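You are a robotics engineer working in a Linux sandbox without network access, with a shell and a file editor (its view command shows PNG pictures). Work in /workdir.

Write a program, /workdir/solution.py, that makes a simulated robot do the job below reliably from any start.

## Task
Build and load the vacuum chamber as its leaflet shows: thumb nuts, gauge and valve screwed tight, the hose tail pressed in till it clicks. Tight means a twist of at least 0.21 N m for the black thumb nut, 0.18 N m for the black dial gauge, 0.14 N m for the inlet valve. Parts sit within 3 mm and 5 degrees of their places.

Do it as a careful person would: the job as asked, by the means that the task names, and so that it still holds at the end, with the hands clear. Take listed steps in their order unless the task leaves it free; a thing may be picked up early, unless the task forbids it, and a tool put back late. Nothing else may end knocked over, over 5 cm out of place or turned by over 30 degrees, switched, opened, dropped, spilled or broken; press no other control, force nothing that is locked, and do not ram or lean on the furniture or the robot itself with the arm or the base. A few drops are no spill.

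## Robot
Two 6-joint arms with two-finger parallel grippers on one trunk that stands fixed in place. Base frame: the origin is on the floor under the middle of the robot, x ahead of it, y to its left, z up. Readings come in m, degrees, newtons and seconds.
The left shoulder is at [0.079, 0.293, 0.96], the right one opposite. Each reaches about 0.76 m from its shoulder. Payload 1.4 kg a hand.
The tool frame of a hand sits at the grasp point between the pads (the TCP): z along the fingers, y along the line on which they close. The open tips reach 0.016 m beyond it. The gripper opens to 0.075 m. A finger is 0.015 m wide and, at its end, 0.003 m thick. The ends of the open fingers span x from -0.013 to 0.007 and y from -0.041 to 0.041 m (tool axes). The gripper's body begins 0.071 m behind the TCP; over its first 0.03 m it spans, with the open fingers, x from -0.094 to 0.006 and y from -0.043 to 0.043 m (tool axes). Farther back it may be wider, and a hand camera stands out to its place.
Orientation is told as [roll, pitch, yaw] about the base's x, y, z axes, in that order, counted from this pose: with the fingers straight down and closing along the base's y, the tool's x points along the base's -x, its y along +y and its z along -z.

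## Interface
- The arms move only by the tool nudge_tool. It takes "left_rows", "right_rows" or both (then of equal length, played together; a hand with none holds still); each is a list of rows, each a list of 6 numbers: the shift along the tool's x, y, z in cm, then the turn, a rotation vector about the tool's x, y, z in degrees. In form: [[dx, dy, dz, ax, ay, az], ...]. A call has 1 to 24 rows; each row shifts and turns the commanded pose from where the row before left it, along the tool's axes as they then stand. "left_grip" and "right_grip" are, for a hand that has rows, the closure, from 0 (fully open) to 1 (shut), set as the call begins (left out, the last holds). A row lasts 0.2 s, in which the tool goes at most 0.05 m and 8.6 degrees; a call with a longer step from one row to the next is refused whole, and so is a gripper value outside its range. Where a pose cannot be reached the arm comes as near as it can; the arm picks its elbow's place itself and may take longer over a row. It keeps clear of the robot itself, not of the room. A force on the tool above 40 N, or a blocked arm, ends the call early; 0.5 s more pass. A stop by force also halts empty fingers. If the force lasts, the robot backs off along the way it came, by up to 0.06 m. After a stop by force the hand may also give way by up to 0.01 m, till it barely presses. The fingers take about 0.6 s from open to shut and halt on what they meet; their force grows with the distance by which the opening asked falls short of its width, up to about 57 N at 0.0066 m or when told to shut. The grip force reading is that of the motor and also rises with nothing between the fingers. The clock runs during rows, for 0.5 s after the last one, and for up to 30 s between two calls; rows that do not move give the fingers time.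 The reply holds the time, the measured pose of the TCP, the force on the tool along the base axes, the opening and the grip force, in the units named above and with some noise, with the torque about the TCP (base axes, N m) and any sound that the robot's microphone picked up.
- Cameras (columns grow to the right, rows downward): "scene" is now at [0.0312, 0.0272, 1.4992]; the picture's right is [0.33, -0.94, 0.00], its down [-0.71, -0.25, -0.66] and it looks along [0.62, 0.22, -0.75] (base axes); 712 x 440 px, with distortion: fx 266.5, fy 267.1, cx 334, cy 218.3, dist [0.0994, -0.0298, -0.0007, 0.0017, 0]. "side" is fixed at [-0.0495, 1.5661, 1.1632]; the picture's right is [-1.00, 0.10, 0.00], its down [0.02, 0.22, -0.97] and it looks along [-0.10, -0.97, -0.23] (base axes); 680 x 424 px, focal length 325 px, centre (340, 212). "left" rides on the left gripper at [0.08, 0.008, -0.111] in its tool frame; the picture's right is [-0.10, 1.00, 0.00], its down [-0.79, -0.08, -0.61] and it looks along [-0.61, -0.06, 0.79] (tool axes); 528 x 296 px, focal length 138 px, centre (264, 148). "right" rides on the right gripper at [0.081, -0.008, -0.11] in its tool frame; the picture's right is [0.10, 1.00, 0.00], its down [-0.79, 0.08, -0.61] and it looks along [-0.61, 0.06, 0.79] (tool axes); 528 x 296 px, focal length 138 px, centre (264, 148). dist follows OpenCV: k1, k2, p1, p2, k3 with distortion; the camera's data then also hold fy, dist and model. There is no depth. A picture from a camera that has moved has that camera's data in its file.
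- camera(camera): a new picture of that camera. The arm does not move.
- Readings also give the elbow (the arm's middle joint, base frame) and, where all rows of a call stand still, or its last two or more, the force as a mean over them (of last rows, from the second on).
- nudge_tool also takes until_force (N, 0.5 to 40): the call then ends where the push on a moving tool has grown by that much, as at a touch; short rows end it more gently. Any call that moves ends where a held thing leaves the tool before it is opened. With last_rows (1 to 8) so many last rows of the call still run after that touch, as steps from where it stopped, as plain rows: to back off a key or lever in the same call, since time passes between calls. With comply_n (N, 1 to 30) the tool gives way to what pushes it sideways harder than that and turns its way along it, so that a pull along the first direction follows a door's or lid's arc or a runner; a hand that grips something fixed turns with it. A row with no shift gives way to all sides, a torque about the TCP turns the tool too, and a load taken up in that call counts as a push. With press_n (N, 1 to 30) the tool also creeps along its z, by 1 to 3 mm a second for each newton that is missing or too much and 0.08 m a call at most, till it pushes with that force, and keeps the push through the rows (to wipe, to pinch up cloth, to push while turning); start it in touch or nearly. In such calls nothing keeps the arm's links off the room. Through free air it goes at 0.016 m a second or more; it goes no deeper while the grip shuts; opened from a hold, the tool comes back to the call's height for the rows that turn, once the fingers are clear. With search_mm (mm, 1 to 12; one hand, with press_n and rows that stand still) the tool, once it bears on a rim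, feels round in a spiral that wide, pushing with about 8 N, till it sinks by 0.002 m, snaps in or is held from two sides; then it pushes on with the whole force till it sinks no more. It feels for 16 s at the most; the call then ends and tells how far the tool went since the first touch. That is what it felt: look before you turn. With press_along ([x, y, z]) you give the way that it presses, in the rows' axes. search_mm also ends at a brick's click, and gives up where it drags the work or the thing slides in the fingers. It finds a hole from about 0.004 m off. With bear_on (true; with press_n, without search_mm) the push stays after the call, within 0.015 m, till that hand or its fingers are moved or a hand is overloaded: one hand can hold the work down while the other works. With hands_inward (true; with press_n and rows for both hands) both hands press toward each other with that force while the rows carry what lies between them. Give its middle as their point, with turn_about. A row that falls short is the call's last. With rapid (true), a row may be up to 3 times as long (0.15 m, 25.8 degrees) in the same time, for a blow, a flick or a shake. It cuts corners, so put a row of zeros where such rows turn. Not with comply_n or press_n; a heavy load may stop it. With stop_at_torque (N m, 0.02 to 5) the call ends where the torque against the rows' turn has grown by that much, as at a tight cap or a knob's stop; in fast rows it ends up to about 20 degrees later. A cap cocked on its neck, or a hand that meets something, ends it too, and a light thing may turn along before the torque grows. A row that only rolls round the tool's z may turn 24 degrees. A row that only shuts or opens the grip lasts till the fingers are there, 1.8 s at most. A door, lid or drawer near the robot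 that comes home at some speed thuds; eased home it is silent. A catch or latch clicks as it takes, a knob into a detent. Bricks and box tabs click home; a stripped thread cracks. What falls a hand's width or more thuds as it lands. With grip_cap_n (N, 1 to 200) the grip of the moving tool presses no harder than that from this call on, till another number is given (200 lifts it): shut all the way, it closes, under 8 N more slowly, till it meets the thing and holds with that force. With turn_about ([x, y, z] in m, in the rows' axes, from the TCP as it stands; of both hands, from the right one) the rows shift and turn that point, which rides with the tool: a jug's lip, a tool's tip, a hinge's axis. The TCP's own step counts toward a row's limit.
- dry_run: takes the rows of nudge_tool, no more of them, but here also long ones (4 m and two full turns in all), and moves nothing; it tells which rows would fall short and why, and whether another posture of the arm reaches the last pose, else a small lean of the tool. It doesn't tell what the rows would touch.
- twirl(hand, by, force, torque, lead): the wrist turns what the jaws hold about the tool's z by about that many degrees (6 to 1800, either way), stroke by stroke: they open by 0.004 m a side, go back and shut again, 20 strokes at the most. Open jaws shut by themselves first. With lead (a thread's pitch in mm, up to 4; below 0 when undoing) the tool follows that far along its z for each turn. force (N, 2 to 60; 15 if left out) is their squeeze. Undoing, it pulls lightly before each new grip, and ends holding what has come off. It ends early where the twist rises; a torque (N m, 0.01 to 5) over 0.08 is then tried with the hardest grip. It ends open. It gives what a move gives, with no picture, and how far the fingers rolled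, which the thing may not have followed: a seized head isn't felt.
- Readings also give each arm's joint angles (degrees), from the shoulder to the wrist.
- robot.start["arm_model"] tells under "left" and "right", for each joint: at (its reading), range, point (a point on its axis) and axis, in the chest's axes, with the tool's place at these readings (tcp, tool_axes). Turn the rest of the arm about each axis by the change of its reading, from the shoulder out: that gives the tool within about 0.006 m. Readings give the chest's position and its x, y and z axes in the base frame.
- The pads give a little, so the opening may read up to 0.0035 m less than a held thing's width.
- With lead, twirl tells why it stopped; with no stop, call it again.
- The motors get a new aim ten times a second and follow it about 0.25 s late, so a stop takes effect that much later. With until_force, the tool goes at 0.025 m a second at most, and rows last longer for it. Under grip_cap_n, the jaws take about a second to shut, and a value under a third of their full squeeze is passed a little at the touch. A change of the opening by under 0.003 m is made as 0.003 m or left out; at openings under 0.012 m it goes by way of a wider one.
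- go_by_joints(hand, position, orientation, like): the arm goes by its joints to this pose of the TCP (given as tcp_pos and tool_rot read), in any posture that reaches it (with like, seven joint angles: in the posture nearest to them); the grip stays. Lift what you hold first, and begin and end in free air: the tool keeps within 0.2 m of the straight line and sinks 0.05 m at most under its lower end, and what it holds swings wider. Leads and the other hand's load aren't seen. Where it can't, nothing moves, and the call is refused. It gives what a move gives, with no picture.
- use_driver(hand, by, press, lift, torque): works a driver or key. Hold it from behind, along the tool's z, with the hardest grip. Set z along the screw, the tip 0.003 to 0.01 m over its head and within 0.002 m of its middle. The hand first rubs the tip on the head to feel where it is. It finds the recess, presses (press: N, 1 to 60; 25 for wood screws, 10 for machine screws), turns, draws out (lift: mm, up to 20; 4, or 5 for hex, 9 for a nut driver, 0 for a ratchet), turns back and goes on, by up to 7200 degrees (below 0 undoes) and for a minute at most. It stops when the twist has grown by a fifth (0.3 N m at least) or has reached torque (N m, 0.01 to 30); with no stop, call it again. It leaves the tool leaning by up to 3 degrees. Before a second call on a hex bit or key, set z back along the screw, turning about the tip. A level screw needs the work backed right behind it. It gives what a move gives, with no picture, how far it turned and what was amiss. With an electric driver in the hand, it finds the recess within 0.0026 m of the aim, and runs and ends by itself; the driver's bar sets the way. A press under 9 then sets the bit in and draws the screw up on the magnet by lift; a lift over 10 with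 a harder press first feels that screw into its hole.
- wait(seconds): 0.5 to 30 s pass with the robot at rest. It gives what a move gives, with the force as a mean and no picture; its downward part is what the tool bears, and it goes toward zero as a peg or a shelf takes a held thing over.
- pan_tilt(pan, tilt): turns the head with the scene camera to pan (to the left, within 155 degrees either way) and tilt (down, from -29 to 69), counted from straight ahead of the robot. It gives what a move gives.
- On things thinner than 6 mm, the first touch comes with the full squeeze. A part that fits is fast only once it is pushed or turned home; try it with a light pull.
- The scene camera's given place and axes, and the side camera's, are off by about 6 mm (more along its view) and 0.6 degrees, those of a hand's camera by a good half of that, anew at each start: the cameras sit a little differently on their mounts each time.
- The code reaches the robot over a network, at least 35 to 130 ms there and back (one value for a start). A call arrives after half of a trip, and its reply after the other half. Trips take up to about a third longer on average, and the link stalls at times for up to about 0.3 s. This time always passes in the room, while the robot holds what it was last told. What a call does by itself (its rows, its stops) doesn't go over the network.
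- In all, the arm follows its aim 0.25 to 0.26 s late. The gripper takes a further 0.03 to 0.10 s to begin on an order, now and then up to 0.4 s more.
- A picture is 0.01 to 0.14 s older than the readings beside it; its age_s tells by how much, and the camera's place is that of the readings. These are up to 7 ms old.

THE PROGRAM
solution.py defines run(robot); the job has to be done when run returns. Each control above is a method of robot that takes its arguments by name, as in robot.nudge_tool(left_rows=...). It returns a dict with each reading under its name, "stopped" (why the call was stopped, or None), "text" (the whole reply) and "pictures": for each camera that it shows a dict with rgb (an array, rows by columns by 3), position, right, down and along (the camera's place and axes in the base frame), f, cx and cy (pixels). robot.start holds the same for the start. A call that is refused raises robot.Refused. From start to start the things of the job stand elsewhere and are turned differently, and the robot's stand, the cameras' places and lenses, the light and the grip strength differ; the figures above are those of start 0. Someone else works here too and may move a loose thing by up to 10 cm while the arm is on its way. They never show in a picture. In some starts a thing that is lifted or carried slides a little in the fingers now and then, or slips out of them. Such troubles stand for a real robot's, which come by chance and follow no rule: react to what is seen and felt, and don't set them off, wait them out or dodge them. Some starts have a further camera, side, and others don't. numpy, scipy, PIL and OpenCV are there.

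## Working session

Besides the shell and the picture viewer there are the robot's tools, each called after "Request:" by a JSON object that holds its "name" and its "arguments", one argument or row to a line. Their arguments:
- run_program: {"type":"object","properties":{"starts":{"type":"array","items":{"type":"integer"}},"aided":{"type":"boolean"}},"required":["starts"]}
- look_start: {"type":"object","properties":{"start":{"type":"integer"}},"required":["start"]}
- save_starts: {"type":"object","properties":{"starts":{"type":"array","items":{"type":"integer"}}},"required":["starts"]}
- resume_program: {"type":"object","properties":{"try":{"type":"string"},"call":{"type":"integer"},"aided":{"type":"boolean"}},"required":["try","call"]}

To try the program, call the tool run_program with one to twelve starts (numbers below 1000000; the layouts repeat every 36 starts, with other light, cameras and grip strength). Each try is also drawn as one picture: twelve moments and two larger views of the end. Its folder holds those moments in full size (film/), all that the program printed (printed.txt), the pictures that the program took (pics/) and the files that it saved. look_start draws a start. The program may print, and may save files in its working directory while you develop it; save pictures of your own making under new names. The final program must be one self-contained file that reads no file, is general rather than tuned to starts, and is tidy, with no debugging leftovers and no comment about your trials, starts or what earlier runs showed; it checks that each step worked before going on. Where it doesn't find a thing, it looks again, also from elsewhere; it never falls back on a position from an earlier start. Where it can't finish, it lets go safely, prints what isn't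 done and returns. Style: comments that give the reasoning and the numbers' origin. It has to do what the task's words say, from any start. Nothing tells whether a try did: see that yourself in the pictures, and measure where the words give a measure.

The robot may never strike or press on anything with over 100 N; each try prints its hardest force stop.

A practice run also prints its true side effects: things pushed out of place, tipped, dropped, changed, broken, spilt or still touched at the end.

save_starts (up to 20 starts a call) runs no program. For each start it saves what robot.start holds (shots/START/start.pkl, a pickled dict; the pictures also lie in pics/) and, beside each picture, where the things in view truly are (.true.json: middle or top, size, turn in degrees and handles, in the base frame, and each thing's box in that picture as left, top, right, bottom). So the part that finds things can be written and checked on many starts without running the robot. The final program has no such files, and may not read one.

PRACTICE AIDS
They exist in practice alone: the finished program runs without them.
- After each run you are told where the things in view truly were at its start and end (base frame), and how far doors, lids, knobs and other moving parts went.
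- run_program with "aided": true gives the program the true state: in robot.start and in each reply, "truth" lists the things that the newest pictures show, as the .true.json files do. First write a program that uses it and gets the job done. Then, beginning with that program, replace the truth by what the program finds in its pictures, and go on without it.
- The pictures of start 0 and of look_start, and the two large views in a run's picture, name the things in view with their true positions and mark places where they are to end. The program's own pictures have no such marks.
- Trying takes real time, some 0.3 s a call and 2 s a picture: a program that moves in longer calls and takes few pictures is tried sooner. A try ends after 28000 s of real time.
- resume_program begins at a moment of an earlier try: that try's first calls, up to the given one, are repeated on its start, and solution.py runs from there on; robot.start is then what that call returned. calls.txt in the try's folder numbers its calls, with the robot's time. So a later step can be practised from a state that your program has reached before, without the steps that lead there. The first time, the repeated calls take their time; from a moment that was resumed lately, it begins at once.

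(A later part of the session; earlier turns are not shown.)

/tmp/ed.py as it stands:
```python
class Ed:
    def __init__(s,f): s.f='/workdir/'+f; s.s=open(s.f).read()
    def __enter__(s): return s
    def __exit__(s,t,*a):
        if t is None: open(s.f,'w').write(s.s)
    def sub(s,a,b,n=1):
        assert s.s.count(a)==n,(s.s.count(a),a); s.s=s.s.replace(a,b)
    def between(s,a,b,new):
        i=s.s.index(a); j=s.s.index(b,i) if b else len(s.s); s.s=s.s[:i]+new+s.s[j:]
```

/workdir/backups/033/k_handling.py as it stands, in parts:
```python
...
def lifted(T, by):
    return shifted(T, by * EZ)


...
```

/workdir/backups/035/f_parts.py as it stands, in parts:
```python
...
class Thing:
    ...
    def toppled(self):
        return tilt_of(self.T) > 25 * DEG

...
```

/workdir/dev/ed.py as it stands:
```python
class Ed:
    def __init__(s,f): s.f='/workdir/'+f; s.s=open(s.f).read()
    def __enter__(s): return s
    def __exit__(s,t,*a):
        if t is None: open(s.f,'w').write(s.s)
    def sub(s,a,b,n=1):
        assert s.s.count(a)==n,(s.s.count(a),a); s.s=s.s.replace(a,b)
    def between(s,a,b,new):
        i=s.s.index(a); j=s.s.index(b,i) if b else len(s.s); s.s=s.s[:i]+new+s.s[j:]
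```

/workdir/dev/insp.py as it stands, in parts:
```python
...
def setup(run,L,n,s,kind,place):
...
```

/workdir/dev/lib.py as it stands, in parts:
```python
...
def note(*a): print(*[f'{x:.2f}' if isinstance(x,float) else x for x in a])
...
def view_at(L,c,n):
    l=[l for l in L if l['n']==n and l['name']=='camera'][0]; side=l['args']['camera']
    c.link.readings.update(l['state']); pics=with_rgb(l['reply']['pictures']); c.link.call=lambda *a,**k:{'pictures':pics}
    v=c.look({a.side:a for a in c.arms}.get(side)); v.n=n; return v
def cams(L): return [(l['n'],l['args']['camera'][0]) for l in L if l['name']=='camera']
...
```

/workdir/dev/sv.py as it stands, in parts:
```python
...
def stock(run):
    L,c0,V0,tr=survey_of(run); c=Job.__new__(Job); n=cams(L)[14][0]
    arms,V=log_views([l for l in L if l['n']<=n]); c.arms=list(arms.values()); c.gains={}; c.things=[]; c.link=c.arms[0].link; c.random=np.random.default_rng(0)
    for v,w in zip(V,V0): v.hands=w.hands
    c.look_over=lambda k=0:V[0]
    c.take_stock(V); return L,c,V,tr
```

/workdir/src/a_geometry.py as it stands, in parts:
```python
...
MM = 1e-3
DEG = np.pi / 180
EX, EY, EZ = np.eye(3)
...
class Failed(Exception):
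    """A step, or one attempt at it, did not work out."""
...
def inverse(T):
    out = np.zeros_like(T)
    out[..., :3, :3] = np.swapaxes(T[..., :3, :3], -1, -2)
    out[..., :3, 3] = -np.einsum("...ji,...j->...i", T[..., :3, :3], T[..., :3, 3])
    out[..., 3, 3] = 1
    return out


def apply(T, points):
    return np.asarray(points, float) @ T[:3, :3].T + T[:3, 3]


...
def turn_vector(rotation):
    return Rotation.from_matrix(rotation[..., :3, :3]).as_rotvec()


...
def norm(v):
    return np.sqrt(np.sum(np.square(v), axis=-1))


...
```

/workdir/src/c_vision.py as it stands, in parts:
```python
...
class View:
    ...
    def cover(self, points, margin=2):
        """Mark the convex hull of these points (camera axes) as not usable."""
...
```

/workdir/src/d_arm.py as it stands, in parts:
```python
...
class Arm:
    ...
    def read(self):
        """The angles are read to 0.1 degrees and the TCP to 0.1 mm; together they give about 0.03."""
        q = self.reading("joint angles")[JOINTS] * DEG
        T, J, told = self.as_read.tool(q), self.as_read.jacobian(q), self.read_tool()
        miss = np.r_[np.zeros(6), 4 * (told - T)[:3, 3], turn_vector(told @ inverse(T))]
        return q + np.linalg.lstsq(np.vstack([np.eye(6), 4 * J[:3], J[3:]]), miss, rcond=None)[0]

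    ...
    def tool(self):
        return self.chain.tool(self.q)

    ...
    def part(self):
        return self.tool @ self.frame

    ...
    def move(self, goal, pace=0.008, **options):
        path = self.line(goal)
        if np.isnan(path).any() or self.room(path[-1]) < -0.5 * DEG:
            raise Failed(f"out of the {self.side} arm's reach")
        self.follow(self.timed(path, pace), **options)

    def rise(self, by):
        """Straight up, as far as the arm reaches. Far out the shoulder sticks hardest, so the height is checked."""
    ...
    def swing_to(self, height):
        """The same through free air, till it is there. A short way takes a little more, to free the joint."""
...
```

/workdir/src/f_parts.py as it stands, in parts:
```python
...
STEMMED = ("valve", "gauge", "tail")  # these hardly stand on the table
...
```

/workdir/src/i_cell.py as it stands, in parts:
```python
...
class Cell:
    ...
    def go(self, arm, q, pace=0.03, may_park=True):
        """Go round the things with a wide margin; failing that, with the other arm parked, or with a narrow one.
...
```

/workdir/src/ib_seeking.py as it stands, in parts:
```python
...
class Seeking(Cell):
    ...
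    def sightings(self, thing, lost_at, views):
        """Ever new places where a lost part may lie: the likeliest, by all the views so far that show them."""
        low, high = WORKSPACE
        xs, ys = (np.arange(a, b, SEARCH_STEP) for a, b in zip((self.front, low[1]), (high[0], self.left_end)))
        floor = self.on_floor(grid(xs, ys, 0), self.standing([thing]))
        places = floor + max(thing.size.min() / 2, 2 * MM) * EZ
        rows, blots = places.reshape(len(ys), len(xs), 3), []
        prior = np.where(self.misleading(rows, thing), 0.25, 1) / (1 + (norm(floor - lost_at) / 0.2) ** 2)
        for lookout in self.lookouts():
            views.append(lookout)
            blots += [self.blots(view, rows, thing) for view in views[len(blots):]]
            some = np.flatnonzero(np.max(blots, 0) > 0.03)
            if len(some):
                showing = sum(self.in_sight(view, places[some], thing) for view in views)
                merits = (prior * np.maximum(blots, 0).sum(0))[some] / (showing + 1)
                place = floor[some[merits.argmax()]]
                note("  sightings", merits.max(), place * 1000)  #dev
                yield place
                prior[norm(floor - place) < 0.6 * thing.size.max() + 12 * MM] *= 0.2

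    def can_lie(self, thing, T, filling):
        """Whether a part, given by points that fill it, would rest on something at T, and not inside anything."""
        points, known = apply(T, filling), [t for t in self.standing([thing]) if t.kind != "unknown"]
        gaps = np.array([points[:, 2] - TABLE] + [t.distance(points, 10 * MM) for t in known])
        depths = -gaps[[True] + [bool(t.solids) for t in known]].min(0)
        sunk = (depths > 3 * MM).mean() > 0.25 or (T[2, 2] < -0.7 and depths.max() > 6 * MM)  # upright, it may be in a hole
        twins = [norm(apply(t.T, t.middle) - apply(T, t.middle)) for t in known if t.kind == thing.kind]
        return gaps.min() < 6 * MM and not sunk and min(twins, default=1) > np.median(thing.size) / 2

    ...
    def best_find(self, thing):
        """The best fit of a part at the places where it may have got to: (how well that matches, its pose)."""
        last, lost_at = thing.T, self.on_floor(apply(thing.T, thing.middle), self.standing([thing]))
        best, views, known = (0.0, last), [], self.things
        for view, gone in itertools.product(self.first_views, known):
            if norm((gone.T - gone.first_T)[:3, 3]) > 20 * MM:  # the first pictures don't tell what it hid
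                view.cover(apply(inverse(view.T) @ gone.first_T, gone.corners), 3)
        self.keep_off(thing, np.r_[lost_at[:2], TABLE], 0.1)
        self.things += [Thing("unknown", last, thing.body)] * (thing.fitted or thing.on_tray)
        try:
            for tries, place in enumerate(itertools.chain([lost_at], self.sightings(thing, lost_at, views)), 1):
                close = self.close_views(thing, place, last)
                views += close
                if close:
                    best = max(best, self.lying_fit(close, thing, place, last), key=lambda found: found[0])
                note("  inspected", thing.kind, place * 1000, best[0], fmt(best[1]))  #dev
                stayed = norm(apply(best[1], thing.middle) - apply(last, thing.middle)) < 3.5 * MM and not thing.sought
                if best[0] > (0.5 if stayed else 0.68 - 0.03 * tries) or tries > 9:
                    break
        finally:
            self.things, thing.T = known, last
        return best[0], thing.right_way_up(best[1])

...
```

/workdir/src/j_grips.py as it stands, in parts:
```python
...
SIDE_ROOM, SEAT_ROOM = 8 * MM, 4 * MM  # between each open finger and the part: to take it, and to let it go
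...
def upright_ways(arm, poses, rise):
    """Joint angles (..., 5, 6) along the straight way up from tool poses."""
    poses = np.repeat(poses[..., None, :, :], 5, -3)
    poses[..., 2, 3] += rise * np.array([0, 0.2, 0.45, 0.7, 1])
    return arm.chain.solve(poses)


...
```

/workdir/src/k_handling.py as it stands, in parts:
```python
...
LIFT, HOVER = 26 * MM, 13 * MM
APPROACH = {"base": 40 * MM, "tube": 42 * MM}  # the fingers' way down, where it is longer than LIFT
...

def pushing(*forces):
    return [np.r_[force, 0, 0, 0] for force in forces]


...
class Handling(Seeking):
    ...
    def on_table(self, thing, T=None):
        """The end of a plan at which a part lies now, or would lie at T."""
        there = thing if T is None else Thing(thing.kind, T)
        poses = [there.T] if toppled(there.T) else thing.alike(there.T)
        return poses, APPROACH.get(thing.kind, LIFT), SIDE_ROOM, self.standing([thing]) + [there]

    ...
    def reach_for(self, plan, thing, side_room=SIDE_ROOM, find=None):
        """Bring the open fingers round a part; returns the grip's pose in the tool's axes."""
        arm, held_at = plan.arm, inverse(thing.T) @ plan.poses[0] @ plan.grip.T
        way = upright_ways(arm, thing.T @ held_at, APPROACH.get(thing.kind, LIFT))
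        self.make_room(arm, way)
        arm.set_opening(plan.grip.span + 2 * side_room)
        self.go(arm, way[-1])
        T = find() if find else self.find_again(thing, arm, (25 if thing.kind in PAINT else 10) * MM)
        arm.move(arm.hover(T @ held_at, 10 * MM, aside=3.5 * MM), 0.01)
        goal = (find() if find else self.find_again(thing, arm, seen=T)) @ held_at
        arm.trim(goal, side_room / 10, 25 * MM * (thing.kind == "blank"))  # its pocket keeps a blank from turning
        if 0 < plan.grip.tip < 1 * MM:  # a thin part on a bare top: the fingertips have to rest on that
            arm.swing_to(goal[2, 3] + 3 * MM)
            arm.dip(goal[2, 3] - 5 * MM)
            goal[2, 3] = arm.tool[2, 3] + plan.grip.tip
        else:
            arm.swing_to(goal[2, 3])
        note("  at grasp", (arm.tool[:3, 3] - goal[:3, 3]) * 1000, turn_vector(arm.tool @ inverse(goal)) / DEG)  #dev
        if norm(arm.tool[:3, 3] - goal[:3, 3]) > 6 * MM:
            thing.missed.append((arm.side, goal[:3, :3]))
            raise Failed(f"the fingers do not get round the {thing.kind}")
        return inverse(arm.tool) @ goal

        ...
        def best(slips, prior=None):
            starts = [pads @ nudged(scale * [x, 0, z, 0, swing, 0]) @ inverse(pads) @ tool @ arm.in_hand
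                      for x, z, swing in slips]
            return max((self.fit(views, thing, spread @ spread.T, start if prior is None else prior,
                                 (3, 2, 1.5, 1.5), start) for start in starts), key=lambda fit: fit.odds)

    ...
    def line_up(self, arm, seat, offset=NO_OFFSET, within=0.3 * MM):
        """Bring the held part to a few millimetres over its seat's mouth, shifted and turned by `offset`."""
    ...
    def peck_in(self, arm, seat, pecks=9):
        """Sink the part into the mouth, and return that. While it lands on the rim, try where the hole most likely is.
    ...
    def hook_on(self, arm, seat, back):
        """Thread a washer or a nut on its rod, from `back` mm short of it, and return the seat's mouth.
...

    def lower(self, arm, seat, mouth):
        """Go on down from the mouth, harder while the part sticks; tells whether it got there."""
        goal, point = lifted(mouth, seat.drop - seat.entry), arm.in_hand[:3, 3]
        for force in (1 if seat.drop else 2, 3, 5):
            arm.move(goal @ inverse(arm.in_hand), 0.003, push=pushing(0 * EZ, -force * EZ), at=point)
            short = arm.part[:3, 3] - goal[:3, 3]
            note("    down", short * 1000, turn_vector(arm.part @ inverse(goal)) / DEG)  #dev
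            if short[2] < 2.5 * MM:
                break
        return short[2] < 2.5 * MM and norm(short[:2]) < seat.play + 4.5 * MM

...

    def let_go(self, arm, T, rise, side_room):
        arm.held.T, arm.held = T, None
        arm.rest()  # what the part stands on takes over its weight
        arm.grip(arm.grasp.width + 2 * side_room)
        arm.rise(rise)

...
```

```bash
cd /workdir && cat /tmp/t8.py | head -30; for k in valve gauge; do python /tmp/t8.py $k | tail -32 | cut -c1-120; done
```

```text
import glob,re,sys
for kind in sys.argv[1:]:
  print('==',kind)
  for f in sorted(glob.glob('/workdir/runs/04[2356]*/notes.txt')):
    t=open(f).read(); 
    for m in re.finditer(rf'CHECKPOINT over {kind}(.*?)(CHECKPOINT (done|failed)|$)',t,re.S):
        s=m[1]; U=re.findall(r'under (\S+) at \[.*?\] \[(.*?)\]',s); D=re.findall(r'down \[(.*?)\] \[(.*?)\]',s); S=re.findall(r'SITS \D+ \[(.*?)\] \[.*?\] (\S+)',s); A=re.findall(r'askew (\S+)',s); tg=re.findall(r'target \[.*?\] (\S+)',s)
        r=lambda x:','.join(f'{float(v):.1f}' for v in x.split())
        print(f.split('/')[3][1:3],f.split('/')[3][9:],'under',[u[0] for u in U],U and r(U[-1][1]),'askew',A[-1:],'down',[r(d[0]) for d in D],'sits',[(r(a),b) for a,b in S],'tg',tg[-1:], 'THUD'*('thud' in s))
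42 40 under ['4.32'] -0.1,-0.8 askew ['0.40'] down ['0.9,0.1,0.3'] sits [('0.4,0.7,-0.1', '0.53')] tg ['0.00'] 
42 49 under ['5.13'] -0.5,-1.0 askew ['0.41'] down ['-0.7,-0.6,-1.6'] sits [('-0.1,-0.5,-0.3', '0.72')] tg ['0.00'] 
42 57 under ['4.10'] -0.3,-0.4 askew ['1.59'] down ['1.0,-1.8,1.0'] sits [('-0.1,-0.5,0.0', '0.51')] tg ['0.00'] 
42 59 under ['7.09'] -0.6,-1.0 askew ['0.15'] down ['-1.2,-0.1,-0.4'] sits [('0.9,0.4,-0.5', '0.58')] tg ['0.00'] 
43 74 under ['4.08'] -0.0,-0.4 askew ['0.66'] down ['-0.6,0.1,-2.2'] sits [('0.2,0.1,-0.1', '0.67')] tg ['1.00'] 
43 77 under ['5.49'] -0.5,-0.6 askew ['0.29'] down ['-0.8,1.3,-0.3'] sits [('-0.0,0.1,0.4', '0.77')] tg ['0.00'] 
43 80 under ['4.81'] -0.8,0.3 askew ['0.05'] down ['1.7,-1.6,-0.8'] sits [('0.3,0.0,-0.2', '0.74')] tg ['0.00'] 
43 81 under ['4.21'] -0.3,0.3 askew ['1.59'] down ['-0.0,1.4,-1.6'] sits [('0.7,-0.6,0.3', '0.67')] tg ['0.32'] 
43 82 under ['5.18'] -0.3,0.5 askew ['0.63'] down ['0.3,-0.2,-0.8'] sits [('0.1,0.2,-0.6', '0.77')] tg ['0.00'] 
43 83 under ['4.86'] -1.0,-0.3 askew ['0.59'] down ['-0.2,0.2,-0.5'] sits [('0.4,0.1,0.1', '0.66')] tg ['0.16'] 
43 84 under ['0.21', '3.95'] -0.5,-0.2 askew ['0.65'] down ['-1.5,1.2,-1.4'] sits [('0.4,0.4,0.0', '0.81')] tg ['0.55'] 
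43 87 under ['5.56'] -0.5,0.3 askew ['0.52'] down ['-0.1,-0.8,-0.5'] sits [('-0.0,-0.3,0.0', '0.74')] tg ['0.00'] 
43 92 under ['7.71'] -1.3,0.6 askew ['0.27'] down ['0.8,-0.8,-0.8'] sits [('-0.5,0.2,0.0', '0.74')] tg ['0.00'] 
45 76 under ['4.17'] -0.3,-0.8 askew ['0.17'] down ['0.9,0.2,-1.1'] sits [('0.1,0.8,-0.7', '0.78')] tg ['0.00'] 
45 78 under ['4.95'] -0.8,-0.0 askew ['0.71'] down ['0.3,-0.8,-1.4'] sits [('-0.1,0.1,-0.3', '0.84')] tg ['0.00'] 
45 79 under ['4.94'] -0.6,0.2 askew ['1.18'] down ['0.7,-0.3,-0.8'] sits [('-0.5,0.1,-0.6', '0.71')] tg ['0.00'] 
45 85 under ['0.40', '4.60'] -1.0,-1.3 askew ['0.65'] down ['0.3,0.1,-2.3'] sits [('-0.1,0.1,0.4', '0.64')] tg ['0.77'] 
45 86 under ['5.38'] -0.7,0.7 askew ['0.61'] down ['0.3,-0.9,-0.5'] sits [('-0.2,-0.3,0.3', '0.56')] tg ['0.00'] 
45 88 under ['5.20'] -0.4,-0.2 askew ['0.28'] down ['0.8,-1.3,-0.4'] sits [('0.1,0.1,0.2', '0.66')] tg ['0.00'] 
45 89 under ['4.62'] -1.0,0.1 askew ['0.29'] down ['0.4,-0.9,-1.0'] sits [('-0.1,-0.2,0.1', '0.74')] tg ['0.00'] 
45 90 under ['4.64'] -0.1,0.9 askew ['0.62'] down ['-0.8,-0.8,-1.5'] sits [('-0.1,-0.5,0.2', '0.69')] tg ['0.00'] 
45 95 under ['7.73'] -0.8,-0.1 askew ['0.16'] down ['0.5,-1.0,-1.3'] sits [('-0.2,-0.2,-0.4', '0.70')] tg ['0.00'] 
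46 24 under ['4.58'] 0.0,-0.6 askew ['0.56'] down ['1.4,-0.3,0.1'] sits [('0.6,0.6,-0.6', '0.77')] tg ['0.00'] 
46 26 under ['5.20'] -0.7,0.1 askew ['0.52'] down ['0.3,-0.6,-0.8'] sits [('-0.0,-0.5,-0.3', '0.74')] tg ['0.59'] 
46 27 under ['4.28'] -0.8,0.0 askew ['1.16'] down ['-0.8,-0.7,-2.0'] sits [('0.0,-0.1,-0.0', '0.77')] tg ['0.72'] 
46 28 under ['4.36'] -0.3,-0.6 askew ['0.27'] down ['0.1,-1.1,1.4'] sits [('0.1,0.0,0.3', '0.66')] tg ['0.00'] 
46 29 under ['4.62'] -0.6,0.3 askew ['1.26'] down ['-0.4,-0.4,-1.7'] sits [('-0.3,-0.2,-1.1', '0.67')] tg ['0.00'] 
46 30 under ['4.20'] -0.9,-0.7 askew ['0.52'] down ['-0.8,-0.1,-1.6'] sits [('-0.2,1.1,-0.8', '0.64')] tg ['0.75'] 
46 31 under ['4.79'] -1.1,0.1 askew ['1.06'] down ['0.2,0.8,-0.8'] sits [('0.1,-0.1,-0.2', '0.71')] tg ['0.00'] 
46 32 under ['4.57'] -0.3,-0.6 askew ['1.33'] down ['0.7,0.6,-0.7'] sits [('-0.6,0.1,0.4', '0.62')] tg ['0.00'] 
46 33 under ['4.06'] -0.2,0.7 askew ['0.77'] down ['-0.6,-1.1,-0.9'] sits [('0.1,-0.5,0.1', '0.71')] tg ['0.66'] 
46 34 under ['4.25'] -0.1,-0.3 askew ['0.79'] down ['0.1,0.5,-0.7'] sits [('-0.2,0.0,-0.0', '0.79')] tg ['0.00'] 
42 40 under ['1.21', '5.81'] -0.5,-0.8 askew ['1.50'] down ['-1.0,-2.4,-3.0'] sits [('-0.8,-0.2,0.4', '0.59')] tg ['0.00
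42 49 under ['4.19'] -0.3,-0.5 askew ['1.20'] down ['-1.1,-1.1,-3.1'] sits [('0.0,0.2,-1.0', '0.74')] tg ['0.70'] 
42 57 under ['0.93', '4.72'] -0.2,-0.5 askew ['1.87'] down ['-0.7,-1.3,-2.2'] sits [('0.5,-1.3,-0.4', '0.64')] tg ['0.00
42 59 under ['6.37'] -1.1,0.6 askew ['0.48'] down ['-0.6,-2.2,-1.2'] sits [('-0.2,0.2,-0.7', '0.82')] tg ['0.41'] 
43 74 under ['5.43'] 0.0,-1.0 askew ['1.39'] down ['-1.0,-1.1,-3.2'] sits [('0.3,-0.3,-0.7', '0.72')] tg ['0.77'] 
43 77 under ['4.07'] -1.6,-1.8 askew ['0.77'] down ['-0.7,-1.2,-2.4'] sits [('-0.4,0.4,-0.0', '0.84')] tg ['0.00'] 
43 80 under ['5.30'] -0.4,-0.4 askew ['1.34'] down ['-0.5,-1.3,-2.9'] sits [('0.5,0.0,-0.7', '0.72')] tg ['0.00'] 
43 81 under ['4.58'] -0.2,-0.9 askew ['0.61'] down ['-0.1,0.4,-1.2'] sits [('0.0,0.3,-0.2', '0.79')] tg ['0.59'] 
43 82 under ['4.13'] 0.2,0.9 askew ['1.67'] down ['0.5,0.8,-0.4'] sits [('-0.8,0.8,0.0', '0.69')] tg ['0.00'] 
43 83 under ['4.70'] -0.8,-0.9 askew ['2.26'] down ['-0.0,1.3,-1.0'] sits [('-0.7,0.6,0.1', '0.87')] tg ['0.00'] 
43 84 under ['5.17'] -0.6,-0.3 askew ['0.72'] down ['-0.8,-0.6,-3.1'] sits [('-0.5,0.3,-0.4', '0.68')] tg ['0.00'] 
43 87 under ['4.64'] -0.2,0.1 askew ['0.26'] down ['0.7,0.6,-1.0'] sits [('0.4,0.2,-0.5', '0.74')] tg ['0.86'] 
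43 92 under ['6.83'] 0.4,-0.7 askew ['1.32'] down ['-0.9,-1.1,-2.7'] sits [('1.0,0.1,0.5', '0.79')] tg ['0.00'] 
45 76 under ['7.45'] -0.7,-0.7 askew ['0.81'] down ['-0.5,1.6,-0.8'] sits [('-0.4,0.6,-0.0', '0.83')] tg ['0.00'] 
45 78 under ['4.73'] -1.5,0.2 askew ['0.93'] down ['0.2,-0.3,-2.5'] sits [('0.5,0.4,-0.4', '0.71')] tg ['0.00'] 
45 79 under ['4.95'] -0.7,0.1 askew ['0.61'] down ['-0.2,-0.6,-2.9'] sits [('0.1,0.6,-0.6', '0.66')] tg ['0.00'] 
45 85 under ['4.87'] 0.1,-0.9 askew ['1.74'] down ['-1.5,0.3,-3.5'] sits [('-0.0,-0.1,-0.7', '0.66')] tg ['0.71'] 
45 86 under ['5.93'] -0.7,-0.3 askew ['0.98'] down ['-1.8,1.7,-3.5'] sits [('0.2,-0.3,-0.5', '0.79')] tg ['0.00'] 
45 88 under ['4.92'] -0.5,0.5 askew ['1.31'] down ['-0.6,-1.1,-3.0'] sits [('-0.0,0.8,-0.2', '0.73')] tg ['0.57'] 
45 89 under ['0.53', '1.33', '6.65'] 0.9,0.2 askew ['1.97'] down ['-1.2,-2.0,-2.1'] sits [('0.3,0.1,-0.6', '0.68')] tg [
45 90 under ['1.79', '1.32', '1.91', '5.84'] 1.8,1.4 askew ['0.41'] down ['1.0,2.2,0.1'] sits [('-0.0,0.3,-0.6', '0.68')
45 95 under ['0.76', '4.73'] -0.1,-1.1 askew ['0.18'] down ['-0.9,-0.7,-0.9'] sits [('-0.5,0.1,-0.2', '0.79')] tg ['0.48
46 24 under ['4.80'] -0.2,-0.5 askew ['0.59'] down ['0.9,-1.3,-0.6'] sits [('0.2,0.5,-0.3', '0.67')] tg ['0.39'] 
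46 26 under ['4.77'] -1.0,0.5 askew ['1.19'] down ['-1.0,-0.7,-0.5'] sits [('-0.9,-0.4,0.3', '0.78')] tg ['0.00'] 
46 27 under ['4.31'] -1.0,-0.3 askew ['0.16'] down ['0.4,-0.9,-0.7'] sits [('-0.0,0.6,-0.5', '0.75')] tg ['0.70'] 
46 28 under ['6.51'] -0.0,1.9 askew ['1.40'] down ['0.8,-0.6,-1.5'] sits [('-0.5,0.2,0.1', '0.77')] tg ['0.78'] 
46 29 under ['4.99'] -1.1,-0.4 askew ['0.11'] down ['0.1,0.2,-1.5'] sits [('-0.1,-0.7,-0.3', '0.74')] tg ['0.00'] 
46 30 under ['7.50'] -0.7,-1.3 askew ['0.71'] down ['0.6,-1.5,-0.5'] sits [('0.3,-0.6,-0.2', '0.65')] tg ['0.00'] 
46 31 under ['1.03', '3.97'] -2.9,-0.2 askew ['2.49'] down ['-2.7,-0.0,1.2'] sits [] tg ['0.00'] THUD
46 32 under ['7.88'] -0.1,-0.1 askew ['0.84'] down ['1.0,-0.4,-1.2'] sits [('-0.1,0.5,-0.2', '0.72')] tg ['0.00'] 
46 33 under ['5.36'] -0.4,0.1 askew ['1.89'] down ['-1.6,1.4,-2.6'] sits [('0.7,0.5,-0.6', '0.81')] tg ['0.00'] 
46 34 under ['2.25', '5.69'] 0.3,0.6 askew ['0.20'] down ['0.8,0.7,0.1'] sits [('-1.1,0.6,-0.2', '0.64')] tg ['0.00'] 
```

```bash
cd /workdir && grep -h "inspected\|sightings" runs/046_start31/notes.txt | cut -c1-120 | tail -22; echo; for r in runs/04[56]*/; do grep -H "inspected" $r/notes.txt | grep -v "start31\|start25" | sed 's/runs.//; s/.notes.txt://; s/_start/_/; s/inspected//; s/yaw.*tilt/t/' | cut -c1-100; done | head -60
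```

```text
1147   sightings 0.16 [381.  168.  877.4]
1152   inspected gauge [381.  168.  877.4] 0.52 [421.  156.8 888.9] yaw -129.1 tilt 0.4
1155   sightings 0.19 [483.  126.  877.4]
1161   inspected gauge [483.  126.  877.4] 0.52 [421.  156.8 888.9] yaw -129.1 tilt 0.4
1164   sightings 0.08 [426.   99.  877.4]
1170   inspected gauge [426.   99.  877.4] 0.54 [397.1  56.4 887. ] yaw 60.0 tilt 68.2
1191   inspected gauge [422.03 156.87 877.4 ] 0.45 [428.  161.1 887. ] yaw 105.8 tilt 88.5
1194   sightings 0.11 [420.   99.  877.4]
1200   inspected gauge [420.   99.  877.4] 0.54 [437.4 101.5 891.1] yaw -99.0 tilt 0.2
1203   sightings 0.13 [381.  168.  877.4]
1209   inspected gauge [381.  168.  877.4] 0.54 [437.4 101.5 891.1] yaw -99.0 tilt 0.2
1212   sightings 0.17 [483.  126.  877.4]
1219   inspected gauge [483.  126.  877.4] 0.54 [437.4 101.5 891.1] yaw -99.0 tilt 0.2
1223   sightings 0.09 [366.   72.  877.4]
1229   inspected gauge [366.   72.  877.4] 0.54 [437.4 101.5 891.1] yaw -99.0 tilt 0.2
1251   inspected gauge [422.07 156.85 877.4 ] 0.50 [426.1 161.1 885.2] yaw -91.7 tilt 68.6
1254   sightings 0.10 [429.   99.  877.4]
1260   inspected gauge [429.   99.  877.4] 0.59 [424.   77.8 893.8] yaw 130.0 tilt 83.8
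1262   sightings 0.16 [381.  168.  877.4]
1266   inspected gauge [381.  168.  877.4] 0.59 [424.   77.8 893.8] yaw 130.0 tilt 83.8
1269   sightings 0.22 [483.  126.  877.4]
1275   inspected gauge [483.  126.  877.4] 0.59 [424.   77.8 893.8] yaw 130.0 tilt 83.8

045_75/ 743    nut [ 636.27 -113.32  740.  ] 0.02 [626.7 -92.8 753.6] t 90.0
045_75/ 752    nut [ 520.   -147.    758.62] 0.39 [ 529.8 -169.5  776.5] t 104.9
045_75/ 758    nut [ 637. -117.  740.] 0.39 [ 529.8 -169.5  776.5] t 104.9
045_75/ 763    nut [ 499. -141.  740.] 0.39 [ 529.8 -169.5  776.5] t 104.9
045_75/ 772    nut [ 574. -138.  740.] 0.39 [ 529.8 -169.5  776.5] t 104.9
045_75/ 776    nut [ 517. -138.  740.] 0.39 [ 529.8 -169.5  776.5] t 104.9
045_75/ 781    nut [ 601. -129.  740.] 0.39 [ 529.8 -169.5  776.5] t 104.9
045_75/ 788    nut [ 694. -120.  740.] 0.39 [ 529.8 -169.5  776.5] t 104.9
045_75/ 792    nut [ 715. -144.  740.] 0.39 [ 529.8 -169.5  776.5] t 104.9
045_75/ 796    nut [ 751. -168.  740.] 0.39 [ 529.8 -169.5  776.5] t 104.9
045_75/ 806    nut [ 636.27 -113.32  740.  ] 0.08 [ 661.1 -131.   753.7] t 90.1
045_75/ 814    nut [ 520.   -147.    758.62] 0.48 [ 525.4 -181.2  768.2] t 109.3
045_75/ 819    nut [ 640. -111.  740.] 0.48 [ 525.4 -181.2  768.2] t 109.3
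045_75/ 822    nut [ 499. -141.  740.] 0.48 [ 525.4 -181.2  768.2] t 109.3
045_75/ 832    nut [ 559. -141.  740.] 0.48 [ 525.4 -181.2  768.2] t 109.3
045_75/ 836    nut [ 700. -153.  740.] 0.48 [ 525.4 -181.2  768.2] t 109.3
045_75/ 843    nut [556. -72. 740.] 0.48 [ 525.4 -181.2  768.2] t 109.3
045_75/ 850    nut [ 519.36 -177.14  758.62] 0.47 [ 511.3 -184.   763.6] t 27.6
045_75/ 859    nut [ 517.   -147.    758.62] 0.50 [ 527.  -179.5  766. ] t 99.3
045_75/ 867    nut [ 519.58 -177.85  758.62] 0.49 [ 526.4 -179.4  771.7] t 101.5
045_75/ 875    nut [ 520.   -147.    758.62] 0.49 [ 526.4 -179.4  771.7] t 101.5
045_75/ 881    nut [ 499. -141.  740.] 0.49 [ 526.4 -179.4  771.7] t 101.5
045_75/ 887    nut [ 541. -141.  740.] 0.49 [ 526.4 -179.4  771.7] t 101.5
045_75/ 896    nut [ 514. -129.  740.] 0.49 [ 526.4 -179.4  771.7] t 101.5
045_75/ 901    nut [ 571. -129.  740.] 0.49 [ 526.4 -179.4  771.7] t 101.5
045_75/ 904    nut [568. -75. 740.] 0.49 [ 526.4 -179.4  771.7] t 101.5
045_75/ 910    nut [ 519.84 -183.07  758.62] 0.46 [ 520.4 -190.9  764.9] t 28.1
045_75/ 920    nut [ 520.   -147.    758.62] 0.46 [ 520.4 -190.9  764.9] t 28.1
045_75/ 925    nut [ 499. -141.  740.] 0.46 [ 520.4 -190.9  764.9] t 28.1
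045_75/ 930    nut [ 541. -141.  740.] 0.46 [ 520.4 -190.9  764.9] t 28.1
045_75/ 940    nut [439.   -60.   877.34] 0.46 [ 520.4 -190.9  764.9] t 28.1
045_75/ 945    nut [589. -84. 740.] 0.46 [ 520.4 -190.9  764.9] t 28.1
045_75/ 949    nut [541. -90. 740.] 0.46 [ 520.4 -190.9  764.9] t 28.1
045_75/ 953    nut [460.   -69.   877.34] 0.46 [ 520.4 -190.9  764.9] t 28.1
045_75/ 968    nut [ 523.34 -186.46  758.62] 0.00 [ 522.6 -190.   764.9] t 28.1
045_75/ 977    nut [ 523.34 -186.46  758.62] 0.30 [ 526.3 -179.3  758.4] t 0.2
045_75/ 985    nut [ 526.   -147.    758.62] 0.30 [ 526.3 -179.3  758.4] t 0.2
045_75/ 990    nut [ 505. -141.  740.] 0.30 [ 526.3 -179.3  758.4] t 0.2
045_75/ 995    nut [ 466. -138.  740.] 0.30 [ 526.3 -179.3  758.4] t 0.2
045_75/1004    nut [ 499. -129.  740.] 0.30 [ 526.3 -179.3  758.4] t 0.2
045_75/1010    nut [ 550. -129.  740.] 0.44 [ 514.4 -146.   769.7] t 107.7
045_75/1013    nut [ 538.   -147.    758.62] 0.44 [ 514.4 -146.   769.7] t 107.7
045_75/1020    nut [ 547.   -165.    758.62] 0.44 [ 514.4 -146.   769.7] t 107.7
045_75/1028    nut [ 523.34 -186.46  758.62] 0.55 [ 517.9 -176.   762.4] t 27.7
045_75/1036    nut [ 526.   -147.    758.62] 0.55 [ 517.9 -176.   762.4] t 27.7
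045_75/1040    nut [ 505. -141.  740.] 0.55 [ 517.9 -176.   762.4] t 27.7
045_75/1045    nut [ 466. -138.  740.] 0.55 [ 517.9 -176.   762.4] t 27.7
045_75/1054    nut [ 517. -126.  740.] 0.55 [ 517.9 -176.   762.4] t 27.7
045_78/ 128    cradle [515.8  180.95 740.  ] 0.90 [522.7 209.1 741.3] t 0.6
045_78/ 810    ring [ 444.24 -168.03  758.29] 0.00 [ 444.2 -168.1  870.3] t 2.5
045_78/ 819    ring [ 402.   -102.    753.39] 0.03 [ 412.7 -113.8  752.2] t 0.0
045_78/ 824    ring [450.   -48.   877.59] 0.16 [437.5 -64.7 873.8] t 16.1
045_78/ 829    ring [351.   -66.   753.39] 0.34 [345.  -63.5 749.8] t 11.5
045_78/ 838    ring [441.   -87.   753.39] 0.34 [345.  -63.5 749.8] t 11.5
045_78/ 842    ring [474.   -57.   753.39] 0.34 [345.  -63.5 749.8] t 11.5
045_78/ 849    ring [489.   -39.   753.39] 0.38 [493.7 -21.1 760.8] t 55.6
045_78/ 856    ring [441.    51.   753.39] 0.38 [493.7 -21.1 760.8] t 55.6
045_78/ 861    ring [417.    60.   753.39] 0.38 [493.7 -21.1 760.8] t 55.6
045_78/ 875    ring [345.   -57.   753.39] 0.38 [493.7 -21.1 760.8] t 55.6
045_78/ 883    ring [ 444.24 -168.03  758.29] 0.00 [ 444.2 -168.1  870.3] t 2.5
```

```bash
cd /workdir && grep -n "class Thing" -A22 src/f_parts.py && cat > /tmp/e1.py <<'EOF'
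exec(open('dev/ed.py').read())
with Ed('src/ib_seeking.py') as e:
    e.sub('''0.25, 1) / (1 + (norm(floor - lost_at) / 0.2) ** 2)''','''0.2, 1) / (1 + (norm(floor - lost_at) / 0.3) ** 2)''')
    e.between('''                merits = (prior''','''    def can_lie''','''                tried = sum(norm(floor[some] - place) < 0.6 * thing.size.max() + 12 * MM for place in thing.searched)
                merits = (prior * np.maximum(blots, 0).sum(0))[some] / (showing + 1) * 0.2 ** tried
                thing.searched += (floor[some[merits.argmax()]],)
                note("  sightings", merits.max(), thing.searched[-1] * 1000)  #dev
                yield thing.searched[-1]

''')
    e.sub('''            for tries, place in enumerate(itertools.chain([lost_at], self.sightings(thing, lost_at, views)), 1):''',
          '''            for place in itertools.chain([lost_at], itertools.islice(self.sightings(thing, lost_at, views), 9)):''')
    e.sub('''                if best[0] > (0.5 if stayed else 0.68 - 0.03 * tries) or tries > 9:
                    break''','''                if best[0] > (0.5 if stayed else 0.65):  # other things' edges can match by 0.6
                    thing.searched = ()
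                    break''')
with Ed('src/k_handling.py') as e:
    e.sub('''def pushing(''','''def approach(thing, T):
    """How far the fingers come straight down round a part that lies at T."""
    return max(LIFT, np.ptp(thing.corners @ T[2, :3]) / 2 + 15 * MM) if toppled(T) else APPROACH.get(thing.kind, LIFT)


def pushing(''')
    e.sub('''return poses, APPROACH.get(thing.kind, LIFT), SIDE_ROOM''','''return poses, approach(thing, there.T), SIDE_ROOM''')
    e.sub('''way = upright_ways(arm, thing.T @ held_at, APPROACH.get(thing.kind, LIFT))''','''way = upright_ways(arm, thing.T @ held_at, approach(thing, thing.T))''')
    e.sub('''        self.go(arm, way[-1])
        T = find()''','''        try:
            self.go(arm, way[-1])
        except Failed:
            thing.missed.append((arm.side, (thing.T @ held_at)[:3, :3]))
            raise
        T = find()''')
    e.between('''    def lower(self''','''    def let_go''','''    def lower(self, arm, seat, mouth, attempt):
        """Go on down from the mouth, harder while the part sticks; tells whether it got there.

        A stem that is only half in would topple out, so it has to be felt at its stop. The arm gives 0.25 mm
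        a newton, and each further attempt allows for a millimetre by which the mouth may have been misjudged.
        """
        goal, point = lifted(mouth, seat.drop - seat.entry), arm.in_hand[:3, 3]
        for force in (1 if seat.drop else 2, 3, 5):
            arm.move(goal @ inverse(arm.in_hand), 0.003, push=pushing(0 * EZ, -force * EZ), at=point)
            short = arm.part[:3, 3] - goal[:3, 3]
            note("    down", short * 1000, turn_vector(arm.part @ inverse(goal)) / DEG)  #dev
            if short[2] < (0.25 * (1 - force) + attempt if arm.held.kind in STEMMED else 2.5) * MM:
                return norm(short[:2]) < seat.play + 4.5 * MM
        return False

    def set_in(self, arm, seat):
        if seat.drop >= seat.entry:  # the fingers can't follow it in, but it has play enough to fall into place
            mouth = self.line_up(arm, seat)
            return arm.swing_to(mouth[2, 3])
        over, hooks = arm.tool, (4, 7.5, 1, 5.5) * (seat.target.kind == "rod")
        for attempt in range(3 if arm.held.kind in STEMMED else len(hooks) + 1):
            mouth = self.hook_on(arm, seat, hooks[attempt]) if attempt < len(hooks) else self.peck_in(arm, seat)
            if mouth is not None and self.lower(arm, seat, mouth, attempt):
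                return None
            arm.rise(over[2, 3] - arm.tool[2, 3])
            arm.move(over)
        raise Failed(f"the {arm.held.kind} does not go into its seat")

''')
EOF
python /tmp/e1.py && grep -n "def can_lie\|def let_go" src/*.py; grep -n "STEMMED =" src/*.py; sed -n 1,40p dev/epi.py
```

```text
121:class Thing:
122-    """A part or an obstacle, at the pose T."""
123-
124-    def __init__(self, kind, T, body=None):
125-        self.kind, self.T = kind, T
126-        self.first_T = self.home = T  # its pose at the start, and in the seat that it was last bound for
127-        self.solids, self.symmetry = SHAPES.get(kind, ([], 1))
128-        self.body = body or BODIES.get(kind) or [s for s in self.solids if not s.clear]
129-        self.corners = np.vstack([apply(s.frame, np.column_stack([ring, np.full(len(ring), z)]))
130-                                  for s in self.body for ring in [s.footprint()]
131-                                  for z in np.linspace(s.low, s.high, int((s.high - s.low) / 0.03) + 2)])
132-        self.bounds, self.plainness = (self.corners.min(0), self.corners.max(0)), PLAINNESS.get(kind, 1)
133-        self.middle, self.size = np.mean(self.bounds, 0) * (EZ if kind == "lid" else 1), np.ptp(self.bounds, axis=0)
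134-        self.fitted = self.on_tray = False  # built into the chamber; still in its place on the tray
135-        self.sought = False  # searched for since it was last handled: a fainter match will then do
136-        self.taken_from = T, False  # its pose, and whether on the tray, when it was last taken
137-        self.missed = []  # the grips that have failed on it since, as (the arm's side, the tool's axes)
138-        self.slack = self.twist = 0.0  # of a screw: its way down to its seat; the last twist read on it
139-
140-    def distance(self, points, far):
141-        """Distance of points from the thing; any over `far` may be given as too small, but not under it."""
142-        p = apply(inverse(self.T), points)
143-        distance = norm(np.maximum(np.maximum(self.bounds[0] - p, p - self.bounds[1]), 0))
src/ib_seeking.py:114:    def can_lie(self, thing, T, filling):
src/k_handling.py:364:    def let_go(self, arm, T, rise, side_room):
src/f_parts.py:118:STEMMED = ("valve", "gauge", "tail")  # these hardly stand on the table
"""search episodes of the kept runs"""
exec(open('/workdir/dev/sv.py').read())
exec(open('/workdir/dev/insp.py').read().split('\n',2)[2].split("if __name__")[0])
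def episodes(g):
    for d in sorted(glob.glob('/workdir/runs/'+g)):
        run=os.path.basename(d); txt=open(d+'/notes.txt').read()
        if 'sightings' not in txt: continue
        E=[]; cur=None
        for line in txt.splitlines():
            m=re.match(r' *(\d+) +inspected ([a-z ]+) \[(.*?)\] ([-\d.]+)',line)
            if m:
                if cur is None: cur=dict(run=run,kind=m[2],place=np.array(m[3].split(),float)*MM,ins=[],outs=[]); E.append(cur)
                cur['ins'].append(int(m[1]))
            elif 'sightings' in line and cur: cur['outs'].append(int(line.split()[0]))
            elif re.search('CHECKPOINT|PLAN|ASIDE|FAILED',line): cur=None
        yield from [e for e in E if e['outs']][:2]
if sys.argv[0].endswith('epi.py'):
    note=lambda *a:None; out=[]; last=None
    for e in itertools.chain(episodes('03[789]*'),episodes('04*')):
        run=e['run']
        try:
            if run!=last: L,c0,V0,tr=stock(run); last=run
            S=sorted(int(re.findall(r'state_(\d+)',f)[0]) for f in glob.glob(f'/workdir/runs/{run}/state_*.pkl')); n=e['ins'][0]
            e['s']=max(s for s in S if s<n); c,t,V=setup(run,L,n,e['s'],e['kind'],e['place'])
        except Exception as x: print(run,'skip',repr(x)[:80]); continue
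        T=[np.array(q['centre']) for l in L if n-2<=l['n']<=e['ins'][-1]+3 for q in l['reply'].get('truth') or [] if KIND.get(q['name'],q['name'].split()[-1])==e['kind']]
        T=[p for p in T if all(norm(p-apply(o.T,o.middle))>.012 for o in c.all(e['kind']) if o is not t)]
        e['true']=T[-1] if T else None; e['first']=[(v.n,v.T,v.gains) for v in V0]; e['first_T']=[(x.kind,x.T) for x in c0.things]
        print(run,e['kind'],e['ins'][:3],e['outs'][:3],e['place']*1000,T[-1]*1000 if T else None); out.append(e)
    pickle.dump(out,open('/workdir/dev/epi.pkl','wb'))
```

```bash
cd /workdir && cat > /tmp/e2.py <<'EOF'
exec(open('dev/ed.py').read())
with Ed('src/f_parts.py') as e:
    e.sub('''        self.taken_from = T, False''','''        self.searched = ()  # the places at which it has been sought in vain
        self.taken_from = T, False''')
EOF
python /tmp/e2.py; echo "Thing.searched=()" >> dev/lib.py
cat > /tmp/a31.py <<'EOF'
exec(open('/workdir/dev/epi.py').read().split("if sys.argv")[0])
merit=[]
def note(*a):
    if a[0]=='  sightings': merit.append(a[1])
run='046_start31'; L,c0,V0,tr=stock(run)
place=np.array([.422,.157,.8774])
c,t,V=setup(run,L,1039,1007,'gauge',place)
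c.first_views=V0
for x,y in zip(c.things,c0.things):
    if x.kind==y.kind and x.kind!='nut' and np.allclose(x.first_T,x.T): x.first_T=y.T
for view, gone in itertools.product(c.first_views, c.things):
    if norm((gone.T - gone.first_T)[:3, 3]) > 20 * MM: view.cover(apply(inverse(view.T) @ gone.first_T, gone.corners), 3)
c.lookouts=lambda:(view_at(L,c,n) for n in [1042,1050,1059,1068,1068,1068,1068,1068,1068]); ins=[1039,1048,1056,1065,1074]
for j,p in enumerate(c.sightings(t,place,V)):
    print(j,p*1000,merit[-1])
    if j+1<len(ins): V+=[view_at(L,c,q) for q in [q for q,cam in cams(L) if q<=ins[j+1] and cam!='s'][-2:]]
EOF
export OMP_NUM_THREADS=1; (python /tmp/a31.py 2>&1 | tail -12) & (python dev/epi2.py 0 2>&1 | cut -c1-130); wait
```

```text
037_start10 base 106 old tries 3 moved 13 z 0.82 -> [94] [0.18] 2
037_start15 tube 391 old tries 1 moved 181 z 0.793 -> [83, 37] [0.1  0.14] 5
038_start12 tube 521 old tries 1 moved 90 z 0.795 -> [43] [0.15] 2
038_start14 black gasket 172 old tries 1 moved 2 z 0.762 -> [15] [0.16] 1
038_start16 blank 354 old tries 4 moved 378 z 0.797 -> [346, 412, 256, 353] [0.04 0.04 0.04 0.02] 3
039_start13 cradle 130 old tries 4 moved 3 z 0.75 -> [254, 353, 37] [0.03 0.05 0.03] 3
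039_start18 tube 200 old tries 1 moved 89 z 0.795 -> [16] [0.15] 2
040_start13 red gasket 622 old tries 14 moved 2 z 0.745 -> [9] [0.08] 1
042_start43 red gasket 446 old tries 1 moved 6 z 0.745 -> [85, 9] [0.08 0.08] 1
042_start49 nut 662 old tries 2 moved 4 z 0.747 -> [30] [0.09] 1
043_start84 tail 1042 old tries 8 moved 27 z 0.765 -> [13] [0.14] 1
045_start75 nut 743 old tries 9 moved 90 z 0.747 -> [64, 3] [0.12 0.16] 1
045_start78 ring 810 old tries 9 moved 69 z 0.759 -> [5] [0.1] 1
045_start85 cradle 126 old tries 3 moved 3 z 0.75 -> [409, 245, 299, 289] [0.03 0.06 0.06 0.06] 6
045_start94 lid 507 old tries 9 moved 290 z 0.879 -> [87] [0.03] 1
0 [423.  102.  877.4] 0.09895023275522954
1 [483.  126.  877.4] 0.10277611900399537
2 [381.  168.  877.4] 0.14417555380654862
3 [369.   75.  877.4] 0.09846638669000117
4 [426.   99.  877.4] 0.06974408750951915
5 [561. 486. 740.] 0.055177445119404256
6 [483.  126.  877.4] 0.05209526325367861
7 [381.  168.  877.4] 0.05476483169148449
8 [483.   93.  753.2] 0.05249566941678744
```

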